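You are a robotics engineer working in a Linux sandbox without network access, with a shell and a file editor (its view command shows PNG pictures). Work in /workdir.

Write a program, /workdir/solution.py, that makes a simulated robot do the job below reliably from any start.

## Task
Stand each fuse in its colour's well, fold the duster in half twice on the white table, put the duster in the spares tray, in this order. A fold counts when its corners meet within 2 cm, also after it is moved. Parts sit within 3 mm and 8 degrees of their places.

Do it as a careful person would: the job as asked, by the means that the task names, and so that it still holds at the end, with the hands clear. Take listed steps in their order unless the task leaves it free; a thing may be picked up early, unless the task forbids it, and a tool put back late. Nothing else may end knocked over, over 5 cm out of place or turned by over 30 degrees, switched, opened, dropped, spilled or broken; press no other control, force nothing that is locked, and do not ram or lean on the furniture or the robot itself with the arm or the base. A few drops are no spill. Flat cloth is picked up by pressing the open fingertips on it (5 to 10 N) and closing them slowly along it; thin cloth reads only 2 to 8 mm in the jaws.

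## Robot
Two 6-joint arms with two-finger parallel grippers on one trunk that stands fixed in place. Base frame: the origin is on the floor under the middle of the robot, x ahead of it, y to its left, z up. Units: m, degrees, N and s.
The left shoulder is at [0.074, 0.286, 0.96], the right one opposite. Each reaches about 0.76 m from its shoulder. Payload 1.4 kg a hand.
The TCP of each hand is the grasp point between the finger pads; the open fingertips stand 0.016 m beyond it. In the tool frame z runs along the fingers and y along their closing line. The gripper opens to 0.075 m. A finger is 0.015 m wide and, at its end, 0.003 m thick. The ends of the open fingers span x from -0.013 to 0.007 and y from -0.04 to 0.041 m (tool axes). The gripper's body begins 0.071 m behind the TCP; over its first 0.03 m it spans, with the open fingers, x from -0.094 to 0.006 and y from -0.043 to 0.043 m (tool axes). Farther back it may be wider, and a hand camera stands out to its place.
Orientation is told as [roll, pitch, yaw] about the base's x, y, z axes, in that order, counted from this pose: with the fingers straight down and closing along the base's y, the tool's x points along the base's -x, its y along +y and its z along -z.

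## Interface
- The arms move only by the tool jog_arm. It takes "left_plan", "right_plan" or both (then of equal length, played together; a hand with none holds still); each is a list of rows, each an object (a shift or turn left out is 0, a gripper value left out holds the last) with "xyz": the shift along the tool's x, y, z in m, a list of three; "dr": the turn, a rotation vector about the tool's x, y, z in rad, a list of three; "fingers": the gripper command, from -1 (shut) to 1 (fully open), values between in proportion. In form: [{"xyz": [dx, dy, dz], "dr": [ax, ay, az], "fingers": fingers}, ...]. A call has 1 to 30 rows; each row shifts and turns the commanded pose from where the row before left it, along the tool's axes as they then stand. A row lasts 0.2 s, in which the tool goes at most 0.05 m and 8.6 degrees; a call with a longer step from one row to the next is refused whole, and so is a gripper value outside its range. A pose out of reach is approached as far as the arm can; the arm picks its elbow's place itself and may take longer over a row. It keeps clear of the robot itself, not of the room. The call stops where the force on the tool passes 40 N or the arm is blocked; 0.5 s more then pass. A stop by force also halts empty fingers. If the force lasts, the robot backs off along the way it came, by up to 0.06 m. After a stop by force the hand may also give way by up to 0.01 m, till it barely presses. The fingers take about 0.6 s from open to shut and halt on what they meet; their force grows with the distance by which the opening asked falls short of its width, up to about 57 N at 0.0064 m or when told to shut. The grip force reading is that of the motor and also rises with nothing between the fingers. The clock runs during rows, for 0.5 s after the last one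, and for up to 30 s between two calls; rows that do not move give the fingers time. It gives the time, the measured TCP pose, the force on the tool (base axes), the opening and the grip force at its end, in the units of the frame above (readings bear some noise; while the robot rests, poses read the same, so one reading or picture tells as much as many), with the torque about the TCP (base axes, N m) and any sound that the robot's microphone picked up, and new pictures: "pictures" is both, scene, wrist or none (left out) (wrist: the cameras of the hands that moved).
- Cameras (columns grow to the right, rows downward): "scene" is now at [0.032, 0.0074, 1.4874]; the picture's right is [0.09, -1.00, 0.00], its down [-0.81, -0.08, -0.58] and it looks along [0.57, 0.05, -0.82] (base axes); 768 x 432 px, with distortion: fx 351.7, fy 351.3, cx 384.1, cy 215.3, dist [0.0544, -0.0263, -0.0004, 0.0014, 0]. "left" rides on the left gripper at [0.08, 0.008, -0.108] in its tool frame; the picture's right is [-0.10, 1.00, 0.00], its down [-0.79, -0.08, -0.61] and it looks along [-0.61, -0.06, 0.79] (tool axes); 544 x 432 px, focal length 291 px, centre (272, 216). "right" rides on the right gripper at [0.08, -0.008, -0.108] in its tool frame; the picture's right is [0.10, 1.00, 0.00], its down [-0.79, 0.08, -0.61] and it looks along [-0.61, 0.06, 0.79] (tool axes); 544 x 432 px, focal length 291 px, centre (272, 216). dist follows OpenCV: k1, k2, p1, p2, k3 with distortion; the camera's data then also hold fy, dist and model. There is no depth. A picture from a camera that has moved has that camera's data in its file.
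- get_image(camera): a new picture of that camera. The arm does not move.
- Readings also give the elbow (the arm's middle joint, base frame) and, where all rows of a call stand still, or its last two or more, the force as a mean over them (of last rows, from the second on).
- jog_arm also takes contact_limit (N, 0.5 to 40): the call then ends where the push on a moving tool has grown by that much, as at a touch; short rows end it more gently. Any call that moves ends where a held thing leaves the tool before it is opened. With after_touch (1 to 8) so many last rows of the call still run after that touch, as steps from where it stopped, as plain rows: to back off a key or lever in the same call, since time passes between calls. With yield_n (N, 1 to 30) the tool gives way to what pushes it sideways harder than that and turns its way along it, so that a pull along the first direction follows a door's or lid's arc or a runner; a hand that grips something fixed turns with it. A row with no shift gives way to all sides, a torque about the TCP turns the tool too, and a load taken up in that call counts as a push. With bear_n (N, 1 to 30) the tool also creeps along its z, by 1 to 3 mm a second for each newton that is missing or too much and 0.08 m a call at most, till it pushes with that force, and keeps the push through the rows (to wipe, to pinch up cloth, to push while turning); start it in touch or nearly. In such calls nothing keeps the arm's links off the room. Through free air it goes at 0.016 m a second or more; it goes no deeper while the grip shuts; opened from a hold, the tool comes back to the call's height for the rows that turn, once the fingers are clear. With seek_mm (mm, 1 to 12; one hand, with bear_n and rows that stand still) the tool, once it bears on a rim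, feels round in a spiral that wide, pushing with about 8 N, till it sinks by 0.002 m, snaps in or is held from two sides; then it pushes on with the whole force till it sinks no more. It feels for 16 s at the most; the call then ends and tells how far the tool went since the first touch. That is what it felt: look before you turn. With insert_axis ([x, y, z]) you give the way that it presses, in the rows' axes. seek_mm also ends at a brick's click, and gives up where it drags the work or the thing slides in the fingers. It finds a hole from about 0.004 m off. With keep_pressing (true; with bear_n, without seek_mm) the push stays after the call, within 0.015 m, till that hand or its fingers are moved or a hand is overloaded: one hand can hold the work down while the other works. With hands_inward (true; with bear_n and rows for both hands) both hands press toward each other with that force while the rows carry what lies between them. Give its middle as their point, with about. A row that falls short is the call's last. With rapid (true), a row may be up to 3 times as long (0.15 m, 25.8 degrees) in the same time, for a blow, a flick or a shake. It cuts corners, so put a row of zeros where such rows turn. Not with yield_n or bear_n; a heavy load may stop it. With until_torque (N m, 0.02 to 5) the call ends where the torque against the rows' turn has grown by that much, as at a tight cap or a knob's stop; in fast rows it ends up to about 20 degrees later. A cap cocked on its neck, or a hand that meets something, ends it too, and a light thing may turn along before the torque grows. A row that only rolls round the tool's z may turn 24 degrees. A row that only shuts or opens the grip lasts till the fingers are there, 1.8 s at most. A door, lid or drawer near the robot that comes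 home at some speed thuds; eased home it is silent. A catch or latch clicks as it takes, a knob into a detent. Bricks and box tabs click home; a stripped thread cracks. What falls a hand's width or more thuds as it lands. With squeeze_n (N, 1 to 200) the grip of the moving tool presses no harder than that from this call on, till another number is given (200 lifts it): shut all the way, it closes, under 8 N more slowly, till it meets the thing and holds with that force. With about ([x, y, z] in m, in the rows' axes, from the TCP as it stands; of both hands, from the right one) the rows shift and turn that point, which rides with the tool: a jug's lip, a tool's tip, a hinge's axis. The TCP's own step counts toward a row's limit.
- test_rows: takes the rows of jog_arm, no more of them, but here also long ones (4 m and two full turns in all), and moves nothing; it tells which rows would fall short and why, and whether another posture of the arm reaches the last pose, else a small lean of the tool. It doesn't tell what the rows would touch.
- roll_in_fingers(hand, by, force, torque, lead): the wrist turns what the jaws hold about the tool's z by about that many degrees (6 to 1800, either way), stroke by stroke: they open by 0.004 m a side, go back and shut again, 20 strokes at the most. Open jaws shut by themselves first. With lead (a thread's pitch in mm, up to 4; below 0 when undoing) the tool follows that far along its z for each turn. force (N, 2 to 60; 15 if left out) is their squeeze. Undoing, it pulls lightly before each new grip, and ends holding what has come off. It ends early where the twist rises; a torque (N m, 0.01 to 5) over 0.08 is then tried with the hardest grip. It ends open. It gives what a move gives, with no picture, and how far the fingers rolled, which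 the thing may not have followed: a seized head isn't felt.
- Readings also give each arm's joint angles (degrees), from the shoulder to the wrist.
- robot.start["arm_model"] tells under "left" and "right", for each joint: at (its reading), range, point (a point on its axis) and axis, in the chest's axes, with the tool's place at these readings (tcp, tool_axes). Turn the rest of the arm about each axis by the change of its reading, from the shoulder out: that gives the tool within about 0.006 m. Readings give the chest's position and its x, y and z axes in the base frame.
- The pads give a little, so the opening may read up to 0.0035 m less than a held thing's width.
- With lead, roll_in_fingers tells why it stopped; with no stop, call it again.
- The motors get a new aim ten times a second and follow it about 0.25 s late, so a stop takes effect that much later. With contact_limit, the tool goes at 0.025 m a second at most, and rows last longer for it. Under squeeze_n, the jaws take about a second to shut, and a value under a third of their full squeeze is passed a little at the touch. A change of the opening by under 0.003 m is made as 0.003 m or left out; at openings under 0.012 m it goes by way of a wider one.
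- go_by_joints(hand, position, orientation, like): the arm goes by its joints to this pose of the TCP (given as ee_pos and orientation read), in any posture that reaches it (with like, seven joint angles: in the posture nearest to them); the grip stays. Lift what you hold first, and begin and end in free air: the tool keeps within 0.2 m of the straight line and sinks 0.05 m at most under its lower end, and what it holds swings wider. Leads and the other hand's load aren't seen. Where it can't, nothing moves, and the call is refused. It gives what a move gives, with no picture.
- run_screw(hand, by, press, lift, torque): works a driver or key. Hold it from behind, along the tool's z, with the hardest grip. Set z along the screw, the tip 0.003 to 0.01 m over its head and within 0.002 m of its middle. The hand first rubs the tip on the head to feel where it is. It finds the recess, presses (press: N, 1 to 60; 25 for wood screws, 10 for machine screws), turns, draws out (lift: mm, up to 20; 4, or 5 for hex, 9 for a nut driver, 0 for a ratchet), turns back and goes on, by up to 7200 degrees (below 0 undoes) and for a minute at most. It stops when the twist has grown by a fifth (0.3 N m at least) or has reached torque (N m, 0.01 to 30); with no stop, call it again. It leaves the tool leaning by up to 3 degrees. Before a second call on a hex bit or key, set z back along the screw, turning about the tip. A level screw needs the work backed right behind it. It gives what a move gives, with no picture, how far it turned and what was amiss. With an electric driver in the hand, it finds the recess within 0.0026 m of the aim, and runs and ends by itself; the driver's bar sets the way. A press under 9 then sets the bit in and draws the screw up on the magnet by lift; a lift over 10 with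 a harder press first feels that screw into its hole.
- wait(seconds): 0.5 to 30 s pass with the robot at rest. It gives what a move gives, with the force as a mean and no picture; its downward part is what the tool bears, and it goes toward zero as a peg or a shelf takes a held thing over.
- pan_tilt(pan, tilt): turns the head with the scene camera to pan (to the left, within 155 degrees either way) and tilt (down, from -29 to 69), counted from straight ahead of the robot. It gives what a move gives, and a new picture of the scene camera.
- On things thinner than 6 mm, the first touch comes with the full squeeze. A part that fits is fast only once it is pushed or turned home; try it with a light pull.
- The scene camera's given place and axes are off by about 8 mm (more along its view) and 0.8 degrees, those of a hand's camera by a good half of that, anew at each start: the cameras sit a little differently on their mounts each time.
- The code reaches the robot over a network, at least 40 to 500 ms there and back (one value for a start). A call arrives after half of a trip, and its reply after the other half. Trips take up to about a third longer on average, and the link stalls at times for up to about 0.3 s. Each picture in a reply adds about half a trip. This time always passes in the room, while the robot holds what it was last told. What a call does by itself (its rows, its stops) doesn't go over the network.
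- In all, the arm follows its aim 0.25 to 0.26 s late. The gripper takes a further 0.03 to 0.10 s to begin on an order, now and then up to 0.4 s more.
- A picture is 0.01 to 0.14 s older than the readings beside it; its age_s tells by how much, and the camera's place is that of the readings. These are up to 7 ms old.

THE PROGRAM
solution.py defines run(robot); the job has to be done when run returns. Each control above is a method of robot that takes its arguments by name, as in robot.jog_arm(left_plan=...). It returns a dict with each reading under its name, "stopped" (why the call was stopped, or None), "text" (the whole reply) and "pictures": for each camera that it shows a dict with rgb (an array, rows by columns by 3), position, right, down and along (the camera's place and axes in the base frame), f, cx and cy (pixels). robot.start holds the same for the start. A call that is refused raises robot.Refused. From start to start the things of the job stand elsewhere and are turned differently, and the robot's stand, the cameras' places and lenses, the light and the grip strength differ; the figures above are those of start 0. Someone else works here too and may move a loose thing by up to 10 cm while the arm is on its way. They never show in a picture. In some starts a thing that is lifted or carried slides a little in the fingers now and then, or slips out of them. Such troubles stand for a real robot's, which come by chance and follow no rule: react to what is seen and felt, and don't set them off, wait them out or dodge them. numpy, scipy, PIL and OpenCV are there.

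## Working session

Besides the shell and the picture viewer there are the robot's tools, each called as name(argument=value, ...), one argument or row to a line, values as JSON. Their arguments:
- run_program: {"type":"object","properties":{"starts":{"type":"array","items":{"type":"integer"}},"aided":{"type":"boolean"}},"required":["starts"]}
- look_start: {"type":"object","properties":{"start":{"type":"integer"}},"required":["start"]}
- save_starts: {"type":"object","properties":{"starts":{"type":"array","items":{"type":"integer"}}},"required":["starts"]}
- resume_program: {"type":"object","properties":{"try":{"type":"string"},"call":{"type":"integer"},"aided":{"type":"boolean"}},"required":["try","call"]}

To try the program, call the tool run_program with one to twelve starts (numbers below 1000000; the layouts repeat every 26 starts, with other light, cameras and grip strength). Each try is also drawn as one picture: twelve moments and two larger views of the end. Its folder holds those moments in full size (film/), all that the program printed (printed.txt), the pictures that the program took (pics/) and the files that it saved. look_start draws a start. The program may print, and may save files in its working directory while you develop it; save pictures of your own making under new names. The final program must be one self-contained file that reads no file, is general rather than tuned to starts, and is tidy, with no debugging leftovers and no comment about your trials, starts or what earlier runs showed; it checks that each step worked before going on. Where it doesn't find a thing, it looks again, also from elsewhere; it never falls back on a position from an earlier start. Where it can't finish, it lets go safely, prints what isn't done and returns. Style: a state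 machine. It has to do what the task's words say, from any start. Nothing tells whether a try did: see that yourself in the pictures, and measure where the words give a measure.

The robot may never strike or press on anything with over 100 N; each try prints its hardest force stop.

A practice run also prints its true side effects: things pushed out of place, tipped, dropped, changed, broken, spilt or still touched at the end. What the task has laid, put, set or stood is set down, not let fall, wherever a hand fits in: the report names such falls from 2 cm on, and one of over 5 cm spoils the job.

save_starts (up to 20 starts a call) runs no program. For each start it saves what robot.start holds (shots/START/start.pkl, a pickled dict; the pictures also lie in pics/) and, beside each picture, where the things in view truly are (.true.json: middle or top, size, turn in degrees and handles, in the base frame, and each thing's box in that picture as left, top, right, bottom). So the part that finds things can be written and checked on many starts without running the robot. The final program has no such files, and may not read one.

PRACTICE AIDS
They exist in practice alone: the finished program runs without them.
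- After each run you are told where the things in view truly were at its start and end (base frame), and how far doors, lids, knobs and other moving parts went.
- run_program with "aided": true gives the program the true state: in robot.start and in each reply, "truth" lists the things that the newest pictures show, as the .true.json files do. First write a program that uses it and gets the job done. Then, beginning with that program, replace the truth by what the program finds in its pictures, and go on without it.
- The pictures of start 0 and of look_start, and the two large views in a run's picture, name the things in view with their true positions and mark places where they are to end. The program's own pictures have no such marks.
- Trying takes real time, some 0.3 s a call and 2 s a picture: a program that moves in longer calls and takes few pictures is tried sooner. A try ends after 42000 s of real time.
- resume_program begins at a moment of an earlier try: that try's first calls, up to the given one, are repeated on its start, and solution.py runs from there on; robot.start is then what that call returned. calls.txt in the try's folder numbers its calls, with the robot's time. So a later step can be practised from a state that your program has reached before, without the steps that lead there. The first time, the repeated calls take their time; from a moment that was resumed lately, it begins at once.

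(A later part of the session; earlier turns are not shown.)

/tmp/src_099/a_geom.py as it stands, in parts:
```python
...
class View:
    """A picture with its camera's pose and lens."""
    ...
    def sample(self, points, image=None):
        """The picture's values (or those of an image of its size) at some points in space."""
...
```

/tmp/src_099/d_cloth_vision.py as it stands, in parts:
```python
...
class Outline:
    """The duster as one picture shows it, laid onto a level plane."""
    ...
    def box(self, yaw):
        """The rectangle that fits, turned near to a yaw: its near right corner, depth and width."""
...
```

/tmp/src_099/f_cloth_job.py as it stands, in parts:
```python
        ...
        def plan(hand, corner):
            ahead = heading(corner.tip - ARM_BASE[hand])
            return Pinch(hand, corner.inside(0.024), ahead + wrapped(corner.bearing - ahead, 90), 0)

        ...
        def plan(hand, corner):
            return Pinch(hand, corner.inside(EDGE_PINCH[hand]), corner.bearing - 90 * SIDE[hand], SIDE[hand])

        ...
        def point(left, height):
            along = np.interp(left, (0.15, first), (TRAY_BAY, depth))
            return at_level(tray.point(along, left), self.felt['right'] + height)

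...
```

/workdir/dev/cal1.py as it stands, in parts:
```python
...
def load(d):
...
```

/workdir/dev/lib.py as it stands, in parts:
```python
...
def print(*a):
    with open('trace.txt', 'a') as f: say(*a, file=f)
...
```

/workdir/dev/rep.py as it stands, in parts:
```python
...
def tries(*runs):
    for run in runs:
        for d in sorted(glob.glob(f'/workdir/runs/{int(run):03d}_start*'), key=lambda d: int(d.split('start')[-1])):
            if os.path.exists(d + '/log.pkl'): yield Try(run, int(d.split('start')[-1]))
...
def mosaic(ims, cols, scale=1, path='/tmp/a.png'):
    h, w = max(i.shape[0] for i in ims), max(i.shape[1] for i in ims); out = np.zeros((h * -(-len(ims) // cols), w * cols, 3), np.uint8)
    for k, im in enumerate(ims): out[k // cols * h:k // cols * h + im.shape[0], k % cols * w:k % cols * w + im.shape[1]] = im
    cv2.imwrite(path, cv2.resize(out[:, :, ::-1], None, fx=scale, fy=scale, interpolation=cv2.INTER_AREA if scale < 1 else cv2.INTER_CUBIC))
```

run_program(
  starts=[1272,1273,1274,1275,1276,1277,1278,1279,1280,1281,1282,1283],
)

```text
start 1272: the program ran to its end; ended at 536 s after 256 calls; force stops 0; side effects: none; picture: runs/100_start1272/film.png
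truly, at the start (base frame, m): green spare fuse middle [0.336, -0.287, 0.769], turned -56.0 degrees; red spare fuse middle [0.423, -0.072, 0.769], turned -63.0 degrees; blue spare fuse middle [0.425, -0.457, 0.769], turned -111.0 degrees; yellow spare fuse middle [0.32, -0.238, 0.769], turned -75.0 degrees; white spare fuse middle [0.369, -0.385, 0.769], turned -67.0 degrees; duster middle [0.444, 0.236, 0.762], its own corners [[0.374, 0.314, 0.741], [0.372, 0.184, 0.768], [0.439, 0.132, 0.741], [0.535, 0.367, 0.741]], 29% lying open; white table top [0.529, 0.039, 0.74], turned -76.0 degrees; spares tray top [0.6, -0.253, 0.744], turned -76.0 degrees; spares tray middle [0.57, -0.261, 0.755], turned -76.0 degrees
truly, at the end (base frame, m): green spare fuse middle [0.422, -0.193, 0.773], turned -16.0 degrees; red spare fuse middle [0.436, -0.243, 0.773], turned -68.0 degrees; blue spare fuse middle [0.447, -0.292, 0.773], turned -114.0 degrees; yellow spare fuse middle [0.46, -0.342, 0.773], turned -75.0 degrees; white spare fuse middle [0.473, -0.391, 0.773], turned -67.0 degrees; duster middle [0.596, -0.265, 0.749], its own corners [[0.516, -0.175, 0.746], [0.511, -0.172, 0.747], [0.512, -0.178, 0.75], [0.512, -0.178, 0.745]], 26% lying open; white table top [0.529, 0.039, 0.74], turned -76.0 degrees; spares tray top [0.601, -0.253, 0.744], turned -76.0 degrees; spares tray middle [0.571, -0.26, 0.755], turned -76.0 degrees
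The job is done.

start 1273: the program ran to its end; ended at 470 s after 241 calls; force stops 0; side effects: none; picture: runs/100_start1273/film.png
truly, at the start (base frame, m): green spare fuse middle [0.304, -0.293, 0.769], turned -62.0 degrees; red spare fuse middle [0.294, -0.14, 0.769], turned -75.0 degrees; blue spare fuse middle [0.301, -0.429, 0.769], turned -63.0 degrees; yellow spare fuse middle [0.299, -0.229, 0.769], turned -84.0 degrees; white spare fuse middle [0.286, -0.374, 0.769], turned -77.0 degrees; duster middle [0.443, 0.202, 0.762], its own corners [[0.381, 0.286, 0.741], [0.365, 0.157, 0.768], [0.426, 0.099, 0.741], [0.547, 0.323, 0.741]], 29% lying open; white table top [0.506, -0.004, 0.74], turned -82.0 degrees; spares tray top [0.547, -0.301, 0.744], turned -82.0 degrees; spares tray middle [0.516, -0.305, 0.755], turned -82.0 degrees
truly, at the end (base frame, m): green spare fuse middle [0.375, -0.222, 0.773], turned -62.0 degrees; red spare fuse middle [0.383, -0.274, 0.773], turned -86.0 degrees; blue spare fuse middle [0.39, -0.325, 0.773], turned -23.0 degrees; yellow spare fuse middle [0.398, -0.375, 0.773], turned -94.0 degrees; white spare fuse middle [0.405, -0.426, 0.773], turned -117.0 degrees; duster middle [0.543, -0.312, 0.749], its own corners [[0.446, -0.234, 0.747], [0.449, -0.233, 0.748], [0.448, -0.236, 0.755], [0.448, -0.237, 0.745]], 26% lying open; white table top [0.506, -0.004, 0.74], turned -82.0 degrees; spares tray top [0.547, -0.301, 0.744], turned -82.0 degrees; spares tray middle [0.516, -0.305, 0.755], turned -82.0 degrees
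The job is done.

start 1274: the program ran to its end; ended at 549 s after 265 calls; force stops 0; side effects: none; picture: runs/100_start1274/film.png
truly, at the start (base frame, m): green spare fuse middle [0.397, -0.263, 0.769], turned -96.0 degrees; red spare fuse middle [0.496, -0.064, 0.769], turned -45.0 degrees; blue spare fuse middle [0.402, -0.377, 0.769], turned -85.0 degrees; yellow spare fuse middle [0.382, -0.162, 0.769], turned -106.0 degrees; white spare fuse middle [0.405, -0.336, 0.769], turned -78.0 degrees; duster middle [0.502, 0.25, 0.762], its own corners [[0.434, 0.33, 0.741], [0.428, 0.2, 0.768], [0.493, 0.147, 0.741], [0.597, 0.379, 0.741]], 29% lying open; white table top [0.581, 0.05, 0.74], turned -77.0 degrees; spares tray top [0.642, -0.243, 0.744], turned -77.0 degrees; spares tray middle [0.612, -0.25, 0.755], turned -77.0 degrees
truly, at the end (base frame, m): green spare fuse middle [0.465, -0.178, 0.773], turned -96.0 degrees; red spare fuse middle [0.477, -0.228, 0.773], turned 4.0 degrees; blue spare fuse middle [0.488, -0.278, 0.773], turned -86.0 degrees; yellow spare fuse middle [0.499, -0.327, 0.773], turned -106.0 degrees; white spare fuse middle [0.51, -0.378, 0.773], turned -128.0 degrees; duster middle [0.639, -0.254, 0.749], its own corners [[0.568, -0.159, 0.747], [0.56, -0.162, 0.746], [0.558, -0.162, 0.748], [0.562, -0.161, 0.745]], 26% lying open; white table top [0.581, 0.05, 0.74], turned -77.0 degrees; spares tray top [0.642, -0.243, 0.744], turned -77.0 degrees; spares tray middle [0.612, -0.25, 0.755], turned -77.0 degrees
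The job is done.

start 1275: the program ran to its end; ended at 562 s after 288 calls; force stops 0; side effects: none; picture: runs/100_start1275/film.png
truly, at the start (base frame, m): green spare fuse middle [0.306, -0.33, 0.769], turned -76.0 degrees; red spare fuse middle [0.301, -0.127, 0.769], turned -52.0 degrees; blue spare fuse middle [0.342, -0.467, 0.769], turned -68.0 degrees; yellow spare fuse middle [0.304, -0.233, 0.769], turned -93.0 degrees; white spare fuse middle [0.323, -0.42, 0.769], turned -92.0 degrees; duster middle [0.469, 0.184, 0.762], its own corners [[0.407, 0.269, 0.741], [0.392, 0.139, 0.768], [0.453, 0.082, 0.741], [0.573, 0.306, 0.741]], 29% lying open; white table top [0.533, -0.021, 0.74], turned -81.0 degrees; spares tray top [0.574, -0.318, 0.744], turned -81.0 degrees; spares tray middle [0.544, -0.323, 0.755], turned -81.0 degrees
truly, at the end (base frame, m): green spare fuse middle [0.402, -0.24, 0.773], turned -76.0 degrees; red spare fuse middle [0.41, -0.291, 0.773], turned -51.0 degrees; blue spare fuse middle [0.418, -0.342, 0.773], turned -27.0 degrees; yellow spare fuse middle [0.425, -0.392, 0.773], turned -92.0 degrees; white spare fuse middle [0.433, -0.443, 0.773], turned -92.0 degrees; duster middle [0.57, -0.331, 0.75], its own corners [[0.494, -0.237, 0.747], [0.497, -0.233, 0.747], [0.491, -0.237, 0.753], [0.495, -0.238, 0.745]], 25% lying open; white table top [0.533, -0.021, 0.74], turned -81.0 degrees; spares tray top [0.574, -0.318, 0.744], turned -81.0 degrees; spares tray middle [0.544, -0.323, 0.755], turned -81.0 degrees
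The job is done.

start 1276: the program ran to its end; ended at 529 s after 287 calls; force stops 0; side effects: none; picture: runs/100_start1276/film.png
truly, at the start (base frame, m): green spare fuse middle [0.388, -0.235, 0.769], turned -63.0 degrees; red spare fuse middle [0.471, -0.045, 0.769], turned -35.0 degrees; blue spare fuse middle [0.535, -0.426, 0.769], turned -95.0 degrees; yellow spare fuse middle [0.379, -0.176, 0.769], turned -88.0 degrees; white spare fuse middle [0.423, -0.347, 0.769], turned -59.0 degrees; duster middle [0.492, 0.272, 0.762], its own corners [[0.421, 0.349, 0.741], [0.42, 0.219, 0.768], [0.487, 0.169, 0.741], [0.581, 0.404, 0.741]], 29% lying open; white table top [0.579, 0.076, 0.74], turned -75.0 degrees; spares tray top [0.653, -0.215, 0.744], turned -75.0 degrees; spares tray middle [0.623, -0.223, 0.755], turned -75.0 degrees
truly, at the end (base frame, m): green spare fuse middle [0.473, -0.158, 0.773], turned -64.0 degrees; red spare fuse middle [0.486, -0.207, 0.773], turned -35.0 degrees; blue spare fuse middle [0.501, -0.256, 0.773], turned -94.0 degrees; yellow spare fuse middle [0.513, -0.306, 0.773], turned -86.0 degrees; white spare fuse middle [0.526, -0.355, 0.773], turned -60.0 degrees; duster middle [0.65, -0.228, 0.75], its own corners [[0.577, -0.135, 0.747], [0.575, -0.131, 0.748], [0.571, -0.133, 0.756], [0.572, -0.135, 0.745]], 25% lying open; white table top [0.579, 0.076, 0.74], turned -75.0 degrees; spares tray top [0.653, -0.215, 0.744], turned -75.0 degrees; spares tray middle [0.623, -0.223, 0.755], turned -75.0 degrees
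The job is done.

start 1277: the program ran to its end; ended at 539 s after 259 calls; force stops 0; side effects: none; picture: runs/100_start1277/film.png
truly, at the start (base frame, m): green spare fuse middle [0.298, -0.284, 0.769], turned -94.0 degrees; red spare fuse middle [0.269, -0.168, 0.769], turned -86.0 degrees; blue spare fuse middle [0.311, -0.423, 0.769], turned -100.0 degrees; yellow spare fuse middle [0.285, -0.218, 0.769], turned -92.0 degrees; white spare fuse middle [0.3, -0.333, 0.769], turned -75.0 degrees; duster middle [0.479, 0.199, 0.762], its own corners [[0.423, 0.288, 0.741], [0.398, 0.16, 0.768], [0.455, 0.098, 0.741], [0.592, 0.312, 0.741]], 29% lying open; white table top [0.527, -0.01, 0.74], turned -86.0 degrees; spares tray top [0.545, -0.31, 0.744], turned -86.0 degrees; spares tray middle [0.514, -0.312, 0.755], turned -86.0 degrees
truly, at the end (base frame, m): green spare fuse middle [0.38, -0.219, 0.773], turned -134.0 degrees; red spare fuse middle [0.384, -0.271, 0.773], turned -138.0 degrees; blue spare fuse middle [0.387, -0.322, 0.773], turned -100.0 degrees; yellow spare fuse middle [0.392, -0.372, 0.773], turned -62.0 degrees; white spare fuse middle [0.395, -0.423, 0.773], turned -68.0 degrees; duster middle [0.543, -0.326, 0.749], its own corners [[0.44, -0.248, 0.756], [0.457, -0.253, 0.75], [0.453, -0.254, 0.756], [0.441, -0.249, 0.753]], 27% lying open; white table top [0.527, -0.01, 0.74], turned -86.0 degrees; spares tray top [0.545, -0.31, 0.744], turned -86.0 degrees; spares tray middle [0.514, -0.312, 0.755], turned -86.0 degrees
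The job is done.

start 1278: the program ran to its end; ended at 481 s after 263 calls; force stops 0; side effects: none; picture: runs/100_start1278/film.png
truly, at the start (base frame, m): green spare fuse middle [0.323, -0.283, 0.769], turned -110.0 degrees; red spare fuse middle [0.284, -0.19, 0.769], turned -66.0 degrees; blue spare fuse middle [0.373, -0.461, 0.769], turned -56.0 degrees; yellow spare fuse middle [0.292, -0.111, 0.769], turned -104.0 degrees; white spare fuse middle [0.33, -0.337, 0.769], turned -80.0 degrees; duster middle [0.428, 0.215, 0.762], its own corners [[0.36, 0.296, 0.741], [0.353, 0.166, 0.768], [0.418, 0.112, 0.741], [0.524, 0.343, 0.741]], 29% lying open; white table top [0.504, 0.014, 0.74], turned -78.0 degrees; spares tray top [0.563, -0.28, 0.744], turned -78.0 degrees; spares tray middle [0.532, -0.286, 0.755], turned -78.0 degrees
truly, at the end (base frame, m): green spare fuse middle [0.387, -0.213, 0.773], turned -151.0 degrees; red spare fuse middle [0.397, -0.263, 0.773], turned -86.0 degrees; blue spare fuse middle [0.408, -0.313, 0.773], turned -56.0 degrees; yellow spare fuse middle [0.418, -0.363, 0.773], turned -104.0 degrees; white spare fuse middle [0.429, -0.413, 0.773], turned -80.0 degrees; duster middle [0.559, -0.291, 0.748], its own corners [[0.468, -0.207, 0.747], [0.473, -0.205, 0.747], [0.475, -0.215, 0.751], [0.466, -0.206, 0.745]], 25% lying open; white table top [0.504, 0.014, 0.74], turned -78.0 degrees; spares tray top [0.563, -0.28, 0.744], turned -78.0 degrees; spares tray middle [0.532, -0.286, 0.755], turned -78.0 degrees
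The job is done.

start 1279: the program ran to its end; ended at 572 s after 306 calls; force stops 0; side effects: none; picture: runs/100_start1279/film.png
truly, at the start (base frame, m): green spare fuse middle [0.278, -0.343, 0.769], turned -86.0 degrees; red spare fuse middle [0.401, -0.155, 0.769], turned -119.0 degrees; blue spare fuse middle [0.302, -0.462, 0.769], turned -82.0 degrees; yellow spare fuse middle [0.286, -0.249, 0.769], turned -69.0 degrees; white spare fuse middle [0.277, -0.414, 0.769], turned -82.0 degrees; duster middle [0.454, 0.16, 0.762], its own corners [[0.396, 0.248, 0.741], [0.374, 0.119, 0.768], [0.433, 0.059, 0.741], [0.563, 0.277, 0.741]], 29% lying open; white table top [0.508, -0.048, 0.74], turned -84.0 degrees; spares tray top [0.534, -0.346, 0.744], turned -84.0 degrees; spares tray middle [0.503, -0.35, 0.755], turned -84.0 degrees
truly, at the end (base frame, m): green spare fuse middle [0.366, -0.261, 0.773], turned -116.0 degrees; red spare fuse middle [0.372, -0.312, 0.773], turned -119.0 degrees; blue spare fuse middle [0.377, -0.363, 0.773], turned -52.0 degrees; yellow spare fuse middle [0.382, -0.414, 0.773], turned -90.0 degrees; white spare fuse middle [0.387, -0.464, 0.773], turned -112.0 degrees; duster middle [0.528, -0.346, 0.749], its own corners [[0.439, -0.261, 0.747], [0.441, -0.259, 0.747], [0.439, -0.262, 0.748], [0.44, -0.261, 0.745]], 26% lying open; white table top [0.508, -0.048, 0.74], turned -84.0 degrees; spares tray top [0.534, -0.346, 0.744], turned -84.0 degrees; spares tray middle [0.503, -0.35, 0.755], turned -84.0 degrees
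The job is done.

start 1280: the program ran to its end; ended at 548 s after 272 calls; force stops 0; side effects: none; picture: runs/100_start1280/film.png
truly, at the start (base frame, m): green spare fuse middle [0.244, -0.33, 0.769], turned -75.0 degrees; red spare fuse middle [0.279, -0.18, 0.769], turned -113.0 degrees; blue spare fuse middle [0.249, -0.452, 0.769], turned -67.0 degrees; yellow spare fuse middle [0.251, -0.22, 0.769], turned -80.0 degrees; white spare fuse middle [0.25, -0.405, 0.769], turned -85.0 degrees; duster middle [0.451, 0.155, 0.762], its own corners [[0.396, 0.244, 0.741], [0.37, 0.117, 0.768], [0.426, 0.054, 0.741], [0.565, 0.267, 0.741]], 29% lying open; white table top [0.497, -0.055, 0.74], turned -86.0 degrees; spares tray top [0.511, -0.355, 0.744], turned -86.0 degrees; spares tray middle [0.48, -0.357, 0.755], turned -86.0 degrees
truly, at the end (base frame, m): green spare fuse middle [0.347, -0.262, 0.773], turned -146.0 degrees; red spare fuse middle [0.35, -0.314, 0.773], turned -133.0 degrees; blue spare fuse middle [0.353, -0.365, 0.773], turned -126.0 degrees; yellow spare fuse middle [0.357, -0.416, 0.773], turned -131.0 degrees; white spare fuse middle [0.359, -0.467, 0.773], turned -147.0 degrees; duster middle [0.506, -0.357, 0.749], its own corners [[0.411, -0.279, 0.746], [0.413, -0.281, 0.748], [0.41, -0.281, 0.749], [0.413, -0.277, 0.745]], 26% lying open; white table top [0.497, -0.055, 0.74], turned -86.0 degrees; spares tray top [0.511, -0.355, 0.744], turned -86.0 degrees; spares tray middle [0.48, -0.357, 0.755], turned -86.0 degrees
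The job is done.

start 1281: the program ran to its end; ended at 469 s after 247 calls; force stops 0; side effects: none; picture: runs/100_start1281/film.png
truly, at the start (base frame, m): green spare fuse middle [0.346, -0.268, 0.769], turned -77.0 degrees; red spare fuse middle [0.345, -0.072, 0.769], turned -89.0 degrees; blue spare fuse middle [0.474, -0.442, 0.769], turned -98.0 degrees; yellow spare fuse middle [0.299, -0.18, 0.769], turned -73.0 degrees; white spare fuse middle [0.337, -0.315, 0.769], turned -67.0 degrees; duster middle [0.425, 0.256, 0.762], its own corners [[0.354, 0.333, 0.741], [0.354, 0.203, 0.768], [0.421, 0.153, 0.741], [0.514, 0.389, 0.741]], 29% lying open; white table top [0.513, 0.06, 0.74], turned -75.0 degrees; spares tray top [0.589, -0.23, 0.744], turned -75.0 degrees; spares tray middle [0.559, -0.238, 0.755], turned -75.0 degrees
truly, at the end (base frame, m): green spare fuse middle [0.409, -0.174, 0.773], turned -108.0 degrees; red spare fuse middle [0.422, -0.222, 0.773], turned -88.0 degrees; blue spare fuse middle [0.437, -0.272, 0.773], turned -98.0 degrees; yellow spare fuse middle [0.45, -0.321, 0.773], turned -82.0 degrees; white spare fuse middle [0.463, -0.371, 0.773], turned -67.0 degrees; duster middle [0.583, -0.241, 0.749], its own corners [[0.494, -0.162, 0.746], [0.486, -0.162, 0.748], [0.486, -0.163, 0.756], [0.495, -0.164, 0.745]], 25% lying open; white table top [0.513, 0.06, 0.74], turned -75.0 degrees; spares tray top [0.589, -0.23, 0.744], turned -75.0 degrees; spares tray middle [0.559, -0.238, 0.755], turned -75.0 degrees
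The job is done.

start 1282: the program ran to its end; ended at 516 s after 246 calls; force stops 0; side effects: none; picture: runs/100_start1282/film.png
truly, at the start (base frame, m): green spare fuse middle [0.317, -0.218, 0.769], turned -60.0 degrees; red spare fuse middle [0.285, -0.092, 0.769], turned -85.0 degrees; blue spare fuse middle [0.364, -0.336, 0.769], turned -61.0 degrees; yellow spare fuse middle [0.292, -0.139, 0.769], turned -83.0 degrees; white spare fuse middle [0.337, -0.283, 0.769], turned -91.0 degrees; duster middle [0.402, 0.316, 0.762], its own corners [[0.329, 0.391, 0.741], [0.331, 0.261, 0.768], [0.4, 0.212, 0.741], [0.488, 0.45, 0.741]], 29% lying open; white table top [0.493, 0.121, 0.74], turned -74.0 degrees; spares tray top [0.575, -0.167, 0.744], turned -74.0 degrees; spares tray middle [0.545, -0.176, 0.755], turned -74.0 degrees
truly, at the end (base frame, m): green spare fuse middle [0.394, -0.114, 0.773], turned -60.0 degrees; red spare fuse middle [0.409, -0.164, 0.773], turned -126.0 degrees; blue spare fuse middle [0.423, -0.213, 0.773], turned -61.0 degrees; yellow spare fuse middle [0.437, -0.261, 0.773], turned -73.0 degrees; white spare fuse middle [0.452, -0.311, 0.773], turned -91.0 degrees; duster middle [0.57, -0.173, 0.749], its own corners [[0.472, -0.102, 0.756], [0.474, -0.103, 0.757], [0.473, -0.108, 0.765], [0.472, -0.107, 0.754]], 26% lying open; white table top [0.493, 0.121, 0.74], turned -74.0 degrees; spares tray top [0.575, -0.167, 0.744], turned -74.0 degrees; spares tray middle [0.545, -0.176, 0.755], turned -74.0 degrees
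The job is done.

start 1283: the program ran to its end; ended at 510 s after 265 calls; force stops 0; side effects: none; picture: runs/100_start1283/film.png
truly, at the start (base frame, m): green spare fuse middle [0.271, -0.331, 0.769], turned -81.0 degrees; red spare fuse middle [0.283, -0.128, 0.769], turned -116.0 degrees; blue spare fuse middle [0.303, -0.453, 0.769], turned -103.0 degrees; yellow spare fuse middle [0.26, -0.198, 0.769], turned -113.0 degrees; white spare fuse middle [0.3, -0.408, 0.769], turned -74.0 degrees; duster middle [0.437, 0.182, 0.762], its own corners [[0.376, 0.267, 0.741], [0.359, 0.138, 0.768], [0.42, 0.08, 0.741], [0.542, 0.303, 0.741]], 29% lying open; white table top [0.5, -0.024, 0.74], turned -82.0 degrees; spares tray top [0.538, -0.321, 0.744], turned -82.0 degrees; spares tray middle [0.507, -0.326, 0.755], turned -82.0 degrees
truly, at the end (base frame, m): green spare fuse middle [0.367, -0.242, 0.773], turned -122.0 degrees; red spare fuse middle [0.375, -0.293, 0.773], turned -135.0 degrees; blue spare fuse middle [0.381, -0.344, 0.773], turned -104.0 degrees; yellow spare fuse middle [0.389, -0.394, 0.773], turned -163.0 degrees; white spare fuse middle [0.397, -0.445, 0.773], turned -125.0 degrees; duster middle [0.536, -0.327, 0.749], its own corners [[0.442, -0.249, 0.747], [0.443, -0.248, 0.748], [0.44, -0.25, 0.752], [0.443, -0.25, 0.745]], 26% lying open; white table top [0.5, -0.024, 0.74], turned -82.0 degrees; spares tray top [0.538, -0.321, 0.744], turned -82.0 degrees; spares tray middle [0.507, -0.326, 0.755], turned -82.0 degrees
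The job is done.
```

```bash
cd /workdir && cp solution.py /tmp/solution_100.py; ls runs/100_start1277 | head; cat dev/fin.py; cat > dev/sp.py <<'EOF'
import sys,re,itertools,numpy as np
for l in sys.stdin:
    k,c=l.split(' ',1); c=np.array(eval(c))*1e3
    print(k, round(max(np.linalg.norm(a-b) for a,b in itertools.combinations(c,2)),1),end='; ')
EOF
python dev/sp.py <<'EOF'
1272 [[0.516, -0.175, 0.746], [0.511, -0.172, 0.747], [0.512, -0.178, 0.75], [0.512, -0.178, 0.745]]
1273 [[0.446, -0.234, 0.747], [0.449, -0.233, 0.748], [0.448, -0.236, 0.755], [0.448, -0.237, 0.745]]
1274 [[0.568, -0.159, 0.747], [0.56, -0.162, 0.746], [0.558, -0.162, 0.748], [0.562, -0.161, 0.745]]
1275 [[0.494, -0.237, 0.747], [0.497, -0.233, 0.747], [0.491, -0.237, 0.753], [0.495, -0.238, 0.745]]
1276 [[0.577, -0.135, 0.747], [0.575, -0.131, 0.748], [0.571, -0.133, 0.756], [0.572, -0.135, 0.745]]
1277 [[0.44, -0.248, 0.756], [0.457, -0.253, 0.75], [0.453, -0.254, 0.756], [0.441, -0.249, 0.753]]
1278 [[0.468, -0.207, 0.747], [0.473, -0.205, 0.747], [0.475, -0.215, 0.751], [0.466, -0.206, 0.745]]
1279 [[0.439, -0.261, 0.747], [0.441, -0.259, 0.747], [0.439, -0.262, 0.748], [0.44, -0.261, 0.745]]
1280 [[0.411, -0.279, 0.746], [0.413, -0.281, 0.748], [0.41, -0.281, 0.749], [0.413, -0.277, 0.745]]
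1281 [[0.494, -0.162, 0.746], [0.486, -0.162, 0.748], [0.486, -0.163, 0.756], [0.495, -0.164, 0.745]]
1282 [[0.472, -0.102, 0.756], [0.474, -0.103, 0.757], [0.473, -0.108, 0.765], [0.472, -0.107, 0.754]]
1283 [[0.442, -0.249, 0.747], [0.443, -0.248, 0.748], [0.44, -0.25, 0.752], [0.443, -0.25, 0.745]]
EOF
cat > /tmp/v.py <<'EOF'
import glob,cv2,numpy as np
ims=[]
for d in sorted(glob.glob('/workdir/runs/100_start*')):
    P=sorted(glob.glob(d+'/pics/*scene.png'))
    im=cv2.imread(P[-1])
    r,g,b=im[:,:,2].astype(int),im[:,:,1].astype(int),im[:,:,0].astype(int)
    m=((r-b>70)&(r-g>35)&(g-b>15)).astype(np.uint8)
    n,l,s,c=cv2.connectedComponentsWithStats(m); k=1+np.argmin([np.hypot(*(c[i]-[480,180])) if s[i,4]>800 else 1e9 for i in range(1,n)]); x,y=map(int,c[k])
    im=cv2.resize(im[max(0,y-60):y+80,x-80:x+80],None,fx=2,fy=2,interpolation=cv2.INTER_CUBIC); cv2.putText(im,d[-4:],(3,20),0,.7,(255,0,0),2); ims.append(cv2.resize(im,(320,280)))
cv2.imwrite('/tmp/a.png',np.vstack([np.hstack(ims[i:i+4]) for i in (0,4,8)]))
EOF
python /tmp/v.py
```

```text
calls.txt
film
film.png
pics
printed.txt
solution.py
"""fin.py RUN n starts…: the last n pictures of final runs"""
exec(open('/workdir/dev/rep.py').read())
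ims=[];n=int(sys.argv[2])
for s in sys.argv[3:]:
    for f in sorted(glob.glob(f'/workdir/runs/{int(sys.argv[1]):03d}_start{s}/pics/*.png'))[-n:]:
        im=cv2.imread(f)[:,:,::-1].copy()
        if 'scene' in f:
            m=colour_masks(balanced(im))['orange']&(im[...,0].astype(int)-im[...,2]>70); L,k=ndimage.label(m); y,x=ndimage.center_of_mass(L==1+np.argmax(np.bincount(L[L>0])[1:]))
            im=cv2.resize(cv2.getRectSubPix(im,(136,108),(x,y)),None,fx=4,fy=4,interpolation=cv2.INTER_CUBIC)
        cv2.putText(im,s+' '+f.split('/')[-1][:5],(3,22),0,0.8,(255,0,0),2); ims.append(im)
mosaic(ims,4,.72)
1272 6.8; 1273 10.0; 1274 10.5; 1275 9.4; 1276 11.2; 1277 18.7; 1278 14.1; 1279 3.7; 1280 6.4; 1281 14.2; 1282 11.1; 1283 7.6; 
```

View /tmp/a.png

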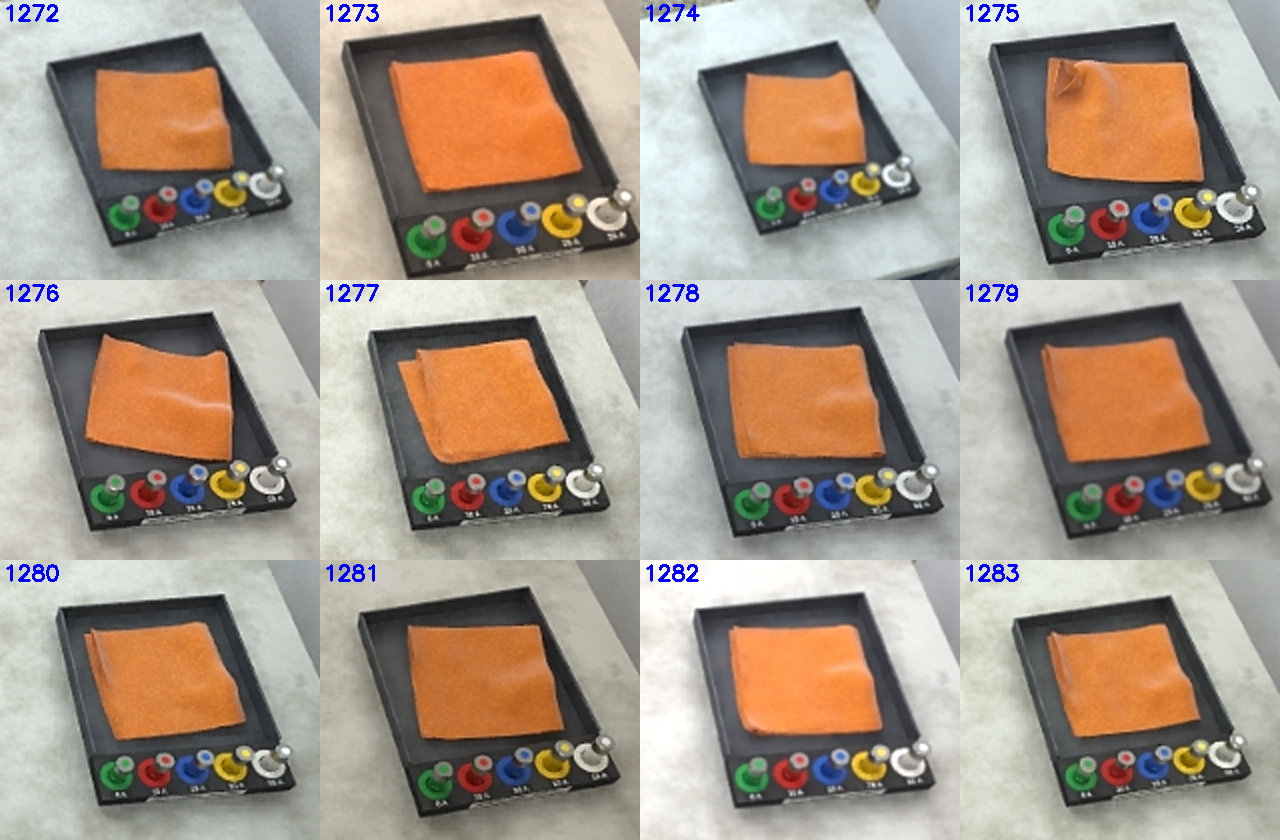

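```bash
cd /workdir; cmp solution.py /tmp/solution_100.py; grep -n "def far_tip" -A22 dev/wrap.py; ls runs/100_start1277/pics | grep png | tail -14; ls runs/100_start1275/pics | grep png | tail -14; python dev/fin.py 100 8 1275 1277
```

```text
19:def far_tip(job, jaws, tip=None):
20-    b = job.place.yaw; M = np.array([toward(b), toward(b + 90), UP])
21-    if tip is None:
22-        v = job.rig.look('right')
23-        if job.folds == 2: return ''
24-        tip = Outline(v, at_level(job.place.point(0.02, 0.02), job.felt['right'] + LAYER), 0.1, 0.001).farthest(b - 135).tip
25-    if 'duster' not in TRUTH: return ''
26-    c = np.array(TRUTH['duster']['own_corners'])[2]; low = job.rig.fingertips('right') - job.rig.pose('right')[1][:, 1] * (job.rig.opening('right') + 0.0046) / 2
27-    return 'seen-true ' + _fmt(np.round(1e3 * M @ (tip - c))) + (' true-tip ' + _fmt(np.round(1e3 * M @ (c - low))) if jaws else '')
28-LAST = [None]
29-def truth_note(b):
30-    if LAST[0] == TRUTH['duster']['own_corners']: return
31-    LAST[0] = TRUTH['duster']['own_corners']
32-    t = TRUTH['duster']; c = np.array(t['own_corners']); M = np.array([toward(b), toward(b + 90), UP])
33-    rel = lambda i, j: np.round(1e3 * M @ (c[i] - c[j])).astype(int)
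34-    note('TRUTH', np.round(1e3 * (c - [0, 0, 0.74])).astype(int), 'top', round(1e3 * (t.get('top_z') - 0.74)), '| 0-3', rel(0, 3), '1-2', rel(1, 2), '2-3', rel(2, 3), 'spread', round(1e3 * max(np.linalg.norm(a - b) for a in c for b in c)))
35-def peek(job, cams):
36-    for c in cams: job.rig.look(c)
37-    return ''
38-class Spy:
39-    def __init__(s, robot, n=0):
40-        s._r, s.n, s.start, s.Refused, s.log, s.rig = robot, n, robot.start, robot.Refused, {}, None
41-        for t in robot.start.get('truth') or []: TRUTH[t['name']] = t
206_scene.png
211_scene.png
213_left.png
214_right.png
226_left.png
227_right.png
235_right.png
249_scene.png
251_right.png
253_left.png
265_scene.png
273_right.png
290_scene.png
296_scene.png
235_scene.png
240_scene.png
242_left.png
243_right.png
254_left.png
255_right.png
265_right.png
278_scene.png
280_right.png
282_left.png
294_scene.png
302_right.png
319_scene.png
326_scene.png
```

View /tmp/a.png

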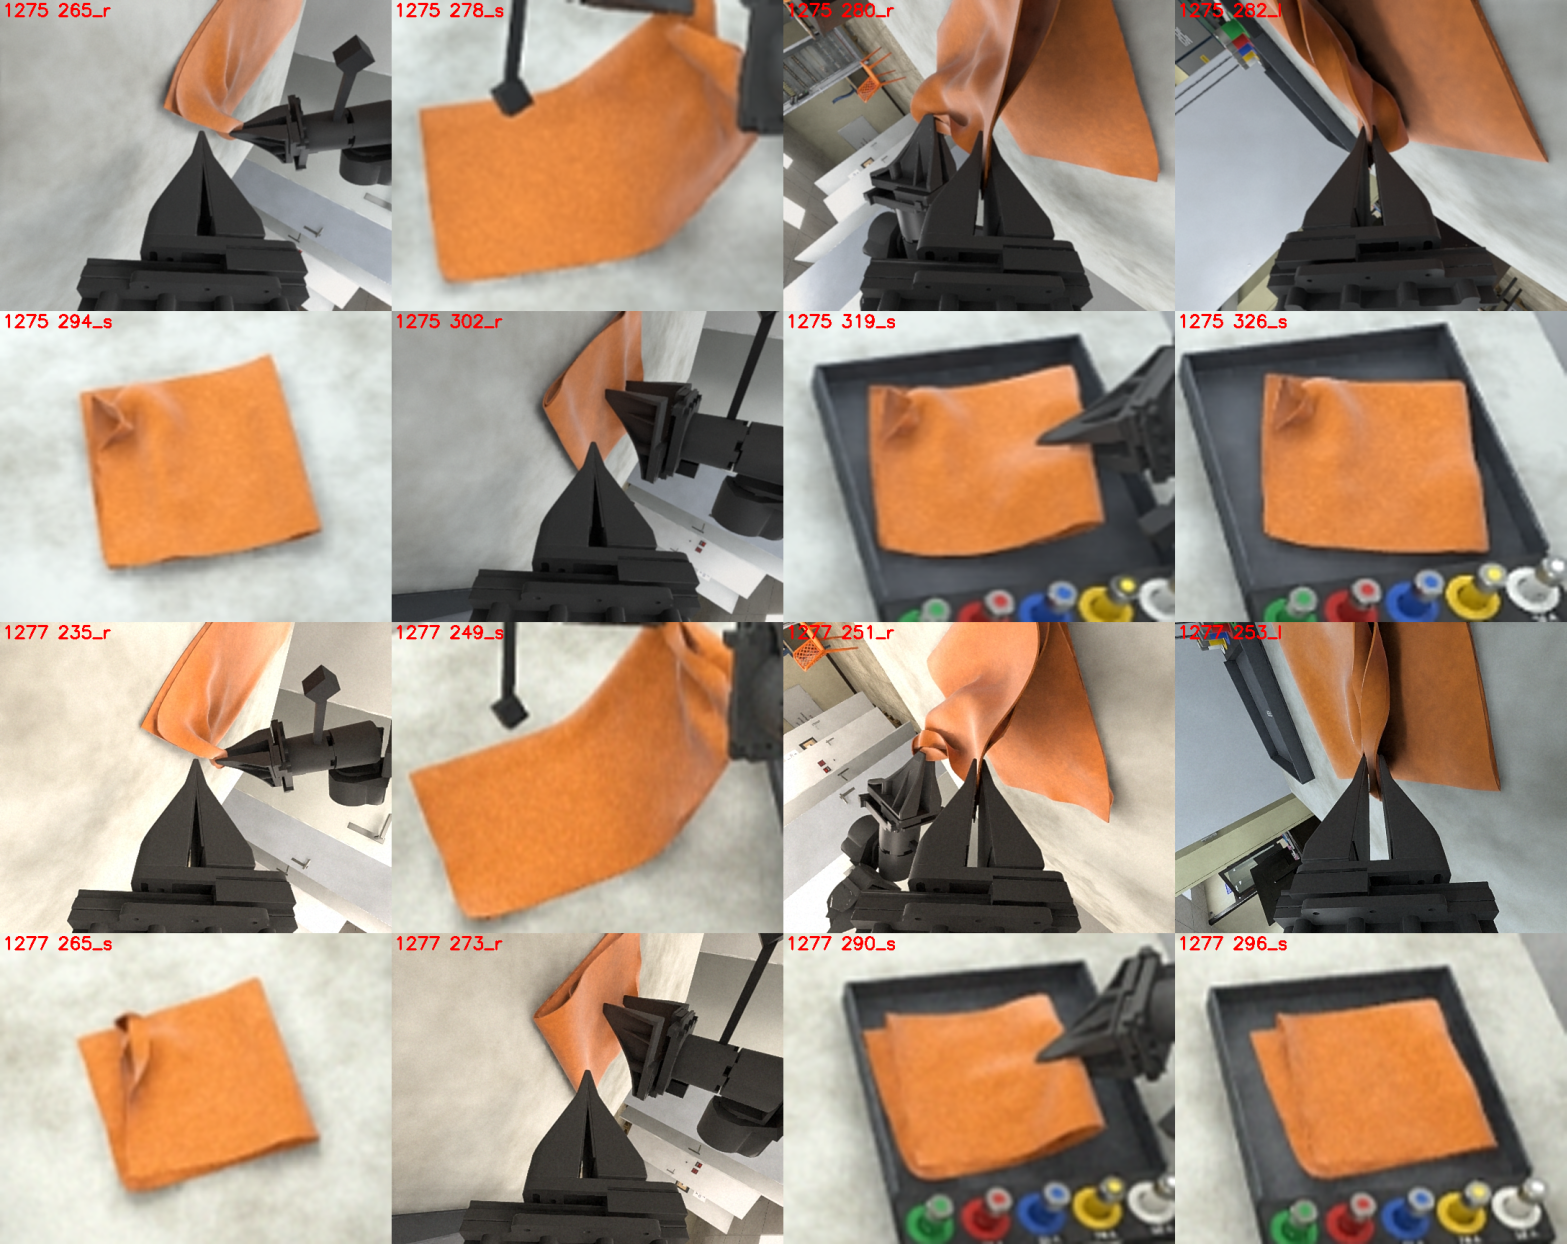

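```bash
cd /workdir && cat > dev/sq.py <<'EOF'
"""sq.py which RUNS: top views of the folded square (which: table | tray), 1.25 px per mm"""
exec(open('/workdir/dev/rep.py').read())
import json
def views(d):
    out=[]
    for f in sorted(glob.glob(d+'/pics/*scene.png')):
        j=json.load(open(f[:-4]+'.json')); out.append((f,j))
    return out
def mk(f,j):
    j=dict(j); j.setdefault('f',j.get('fx')); return View({**j,'rgb':cv2.imread(f)[:,:,::-1].copy()})
ims=[]
for run in sys.argv[2:]:
    for d in sorted(glob.glob(f'/workdir/runs/{int(run):03d}_start*')):
        V=views(d); f,j=V[-1] if sys.argv[1]=='tray' else None or V[-1]
        if sys.argv[1]=='table':
            for f,j in V[::-1][2:]:
                o=Outline(mk(f,j),np.array([.5,0,.745]),.6)
                if o.area>0.028 and o.plan.points[o.mask].mean(0)[1]>-0.1: break
        v=mk(f,j); o=Outline(v,np.array([.5,0,.748]),.6)
        fr,dp,w=o.box(12)
        g=np.array([[fr.point(a,b) for b in np.arange(.215,-.015,-.001)] for a in np.arange(.215,-.015,-.001)])
        im=np.ascontiguousarray(v.sample(g)).astype(np.uint8); cv2.putText(im,d[-4:],(150,222),0,.6,(0,0,255),2); ims.append(im)
mosaic(ims,6,1.1)
EOF
cat runs/100_start1277/pics/296_scene.json | head -c 600; echo; python dev/sq.py table 83 99 100
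```

```text
{"position": [0.0227, -0.0019, 1.4775], "right": [-0.0282, -0.9996, 0.0], "down": [-0.886, 0.025, -0.4629], "along": [0.4627, -0.0131, -0.8864], "f": 303.6, "cx": 384.1, "cy": 215.3, "fy": 303.3, "dist": [0.0544, -0.0263, -0.0004, 0.0014, 0], "model": "radial", "age_s": 0.103}
```

View /tmp/a.png

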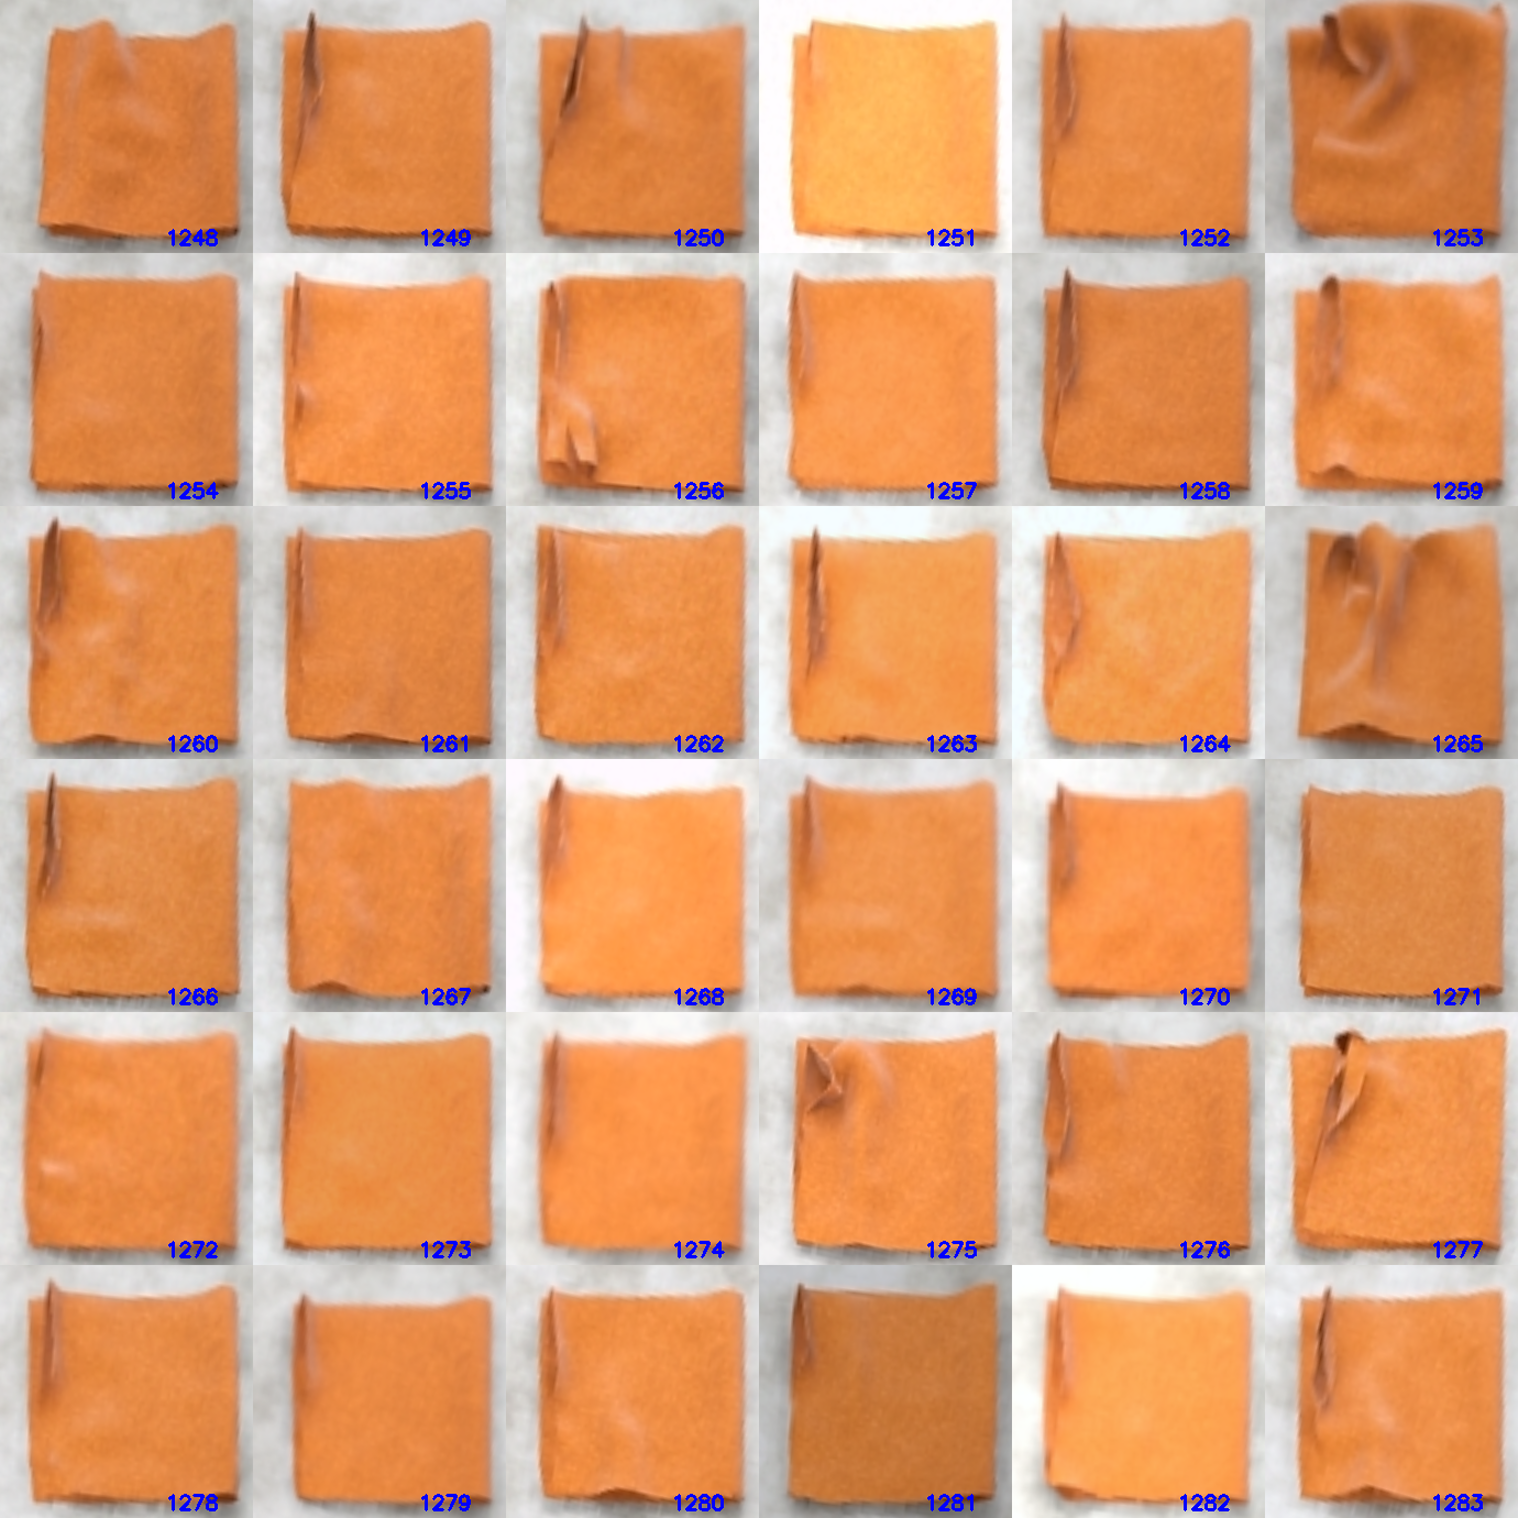

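```bash
cd /workdir && python dev/sq.py tray 83 99 100
```

```text
(no output)
```

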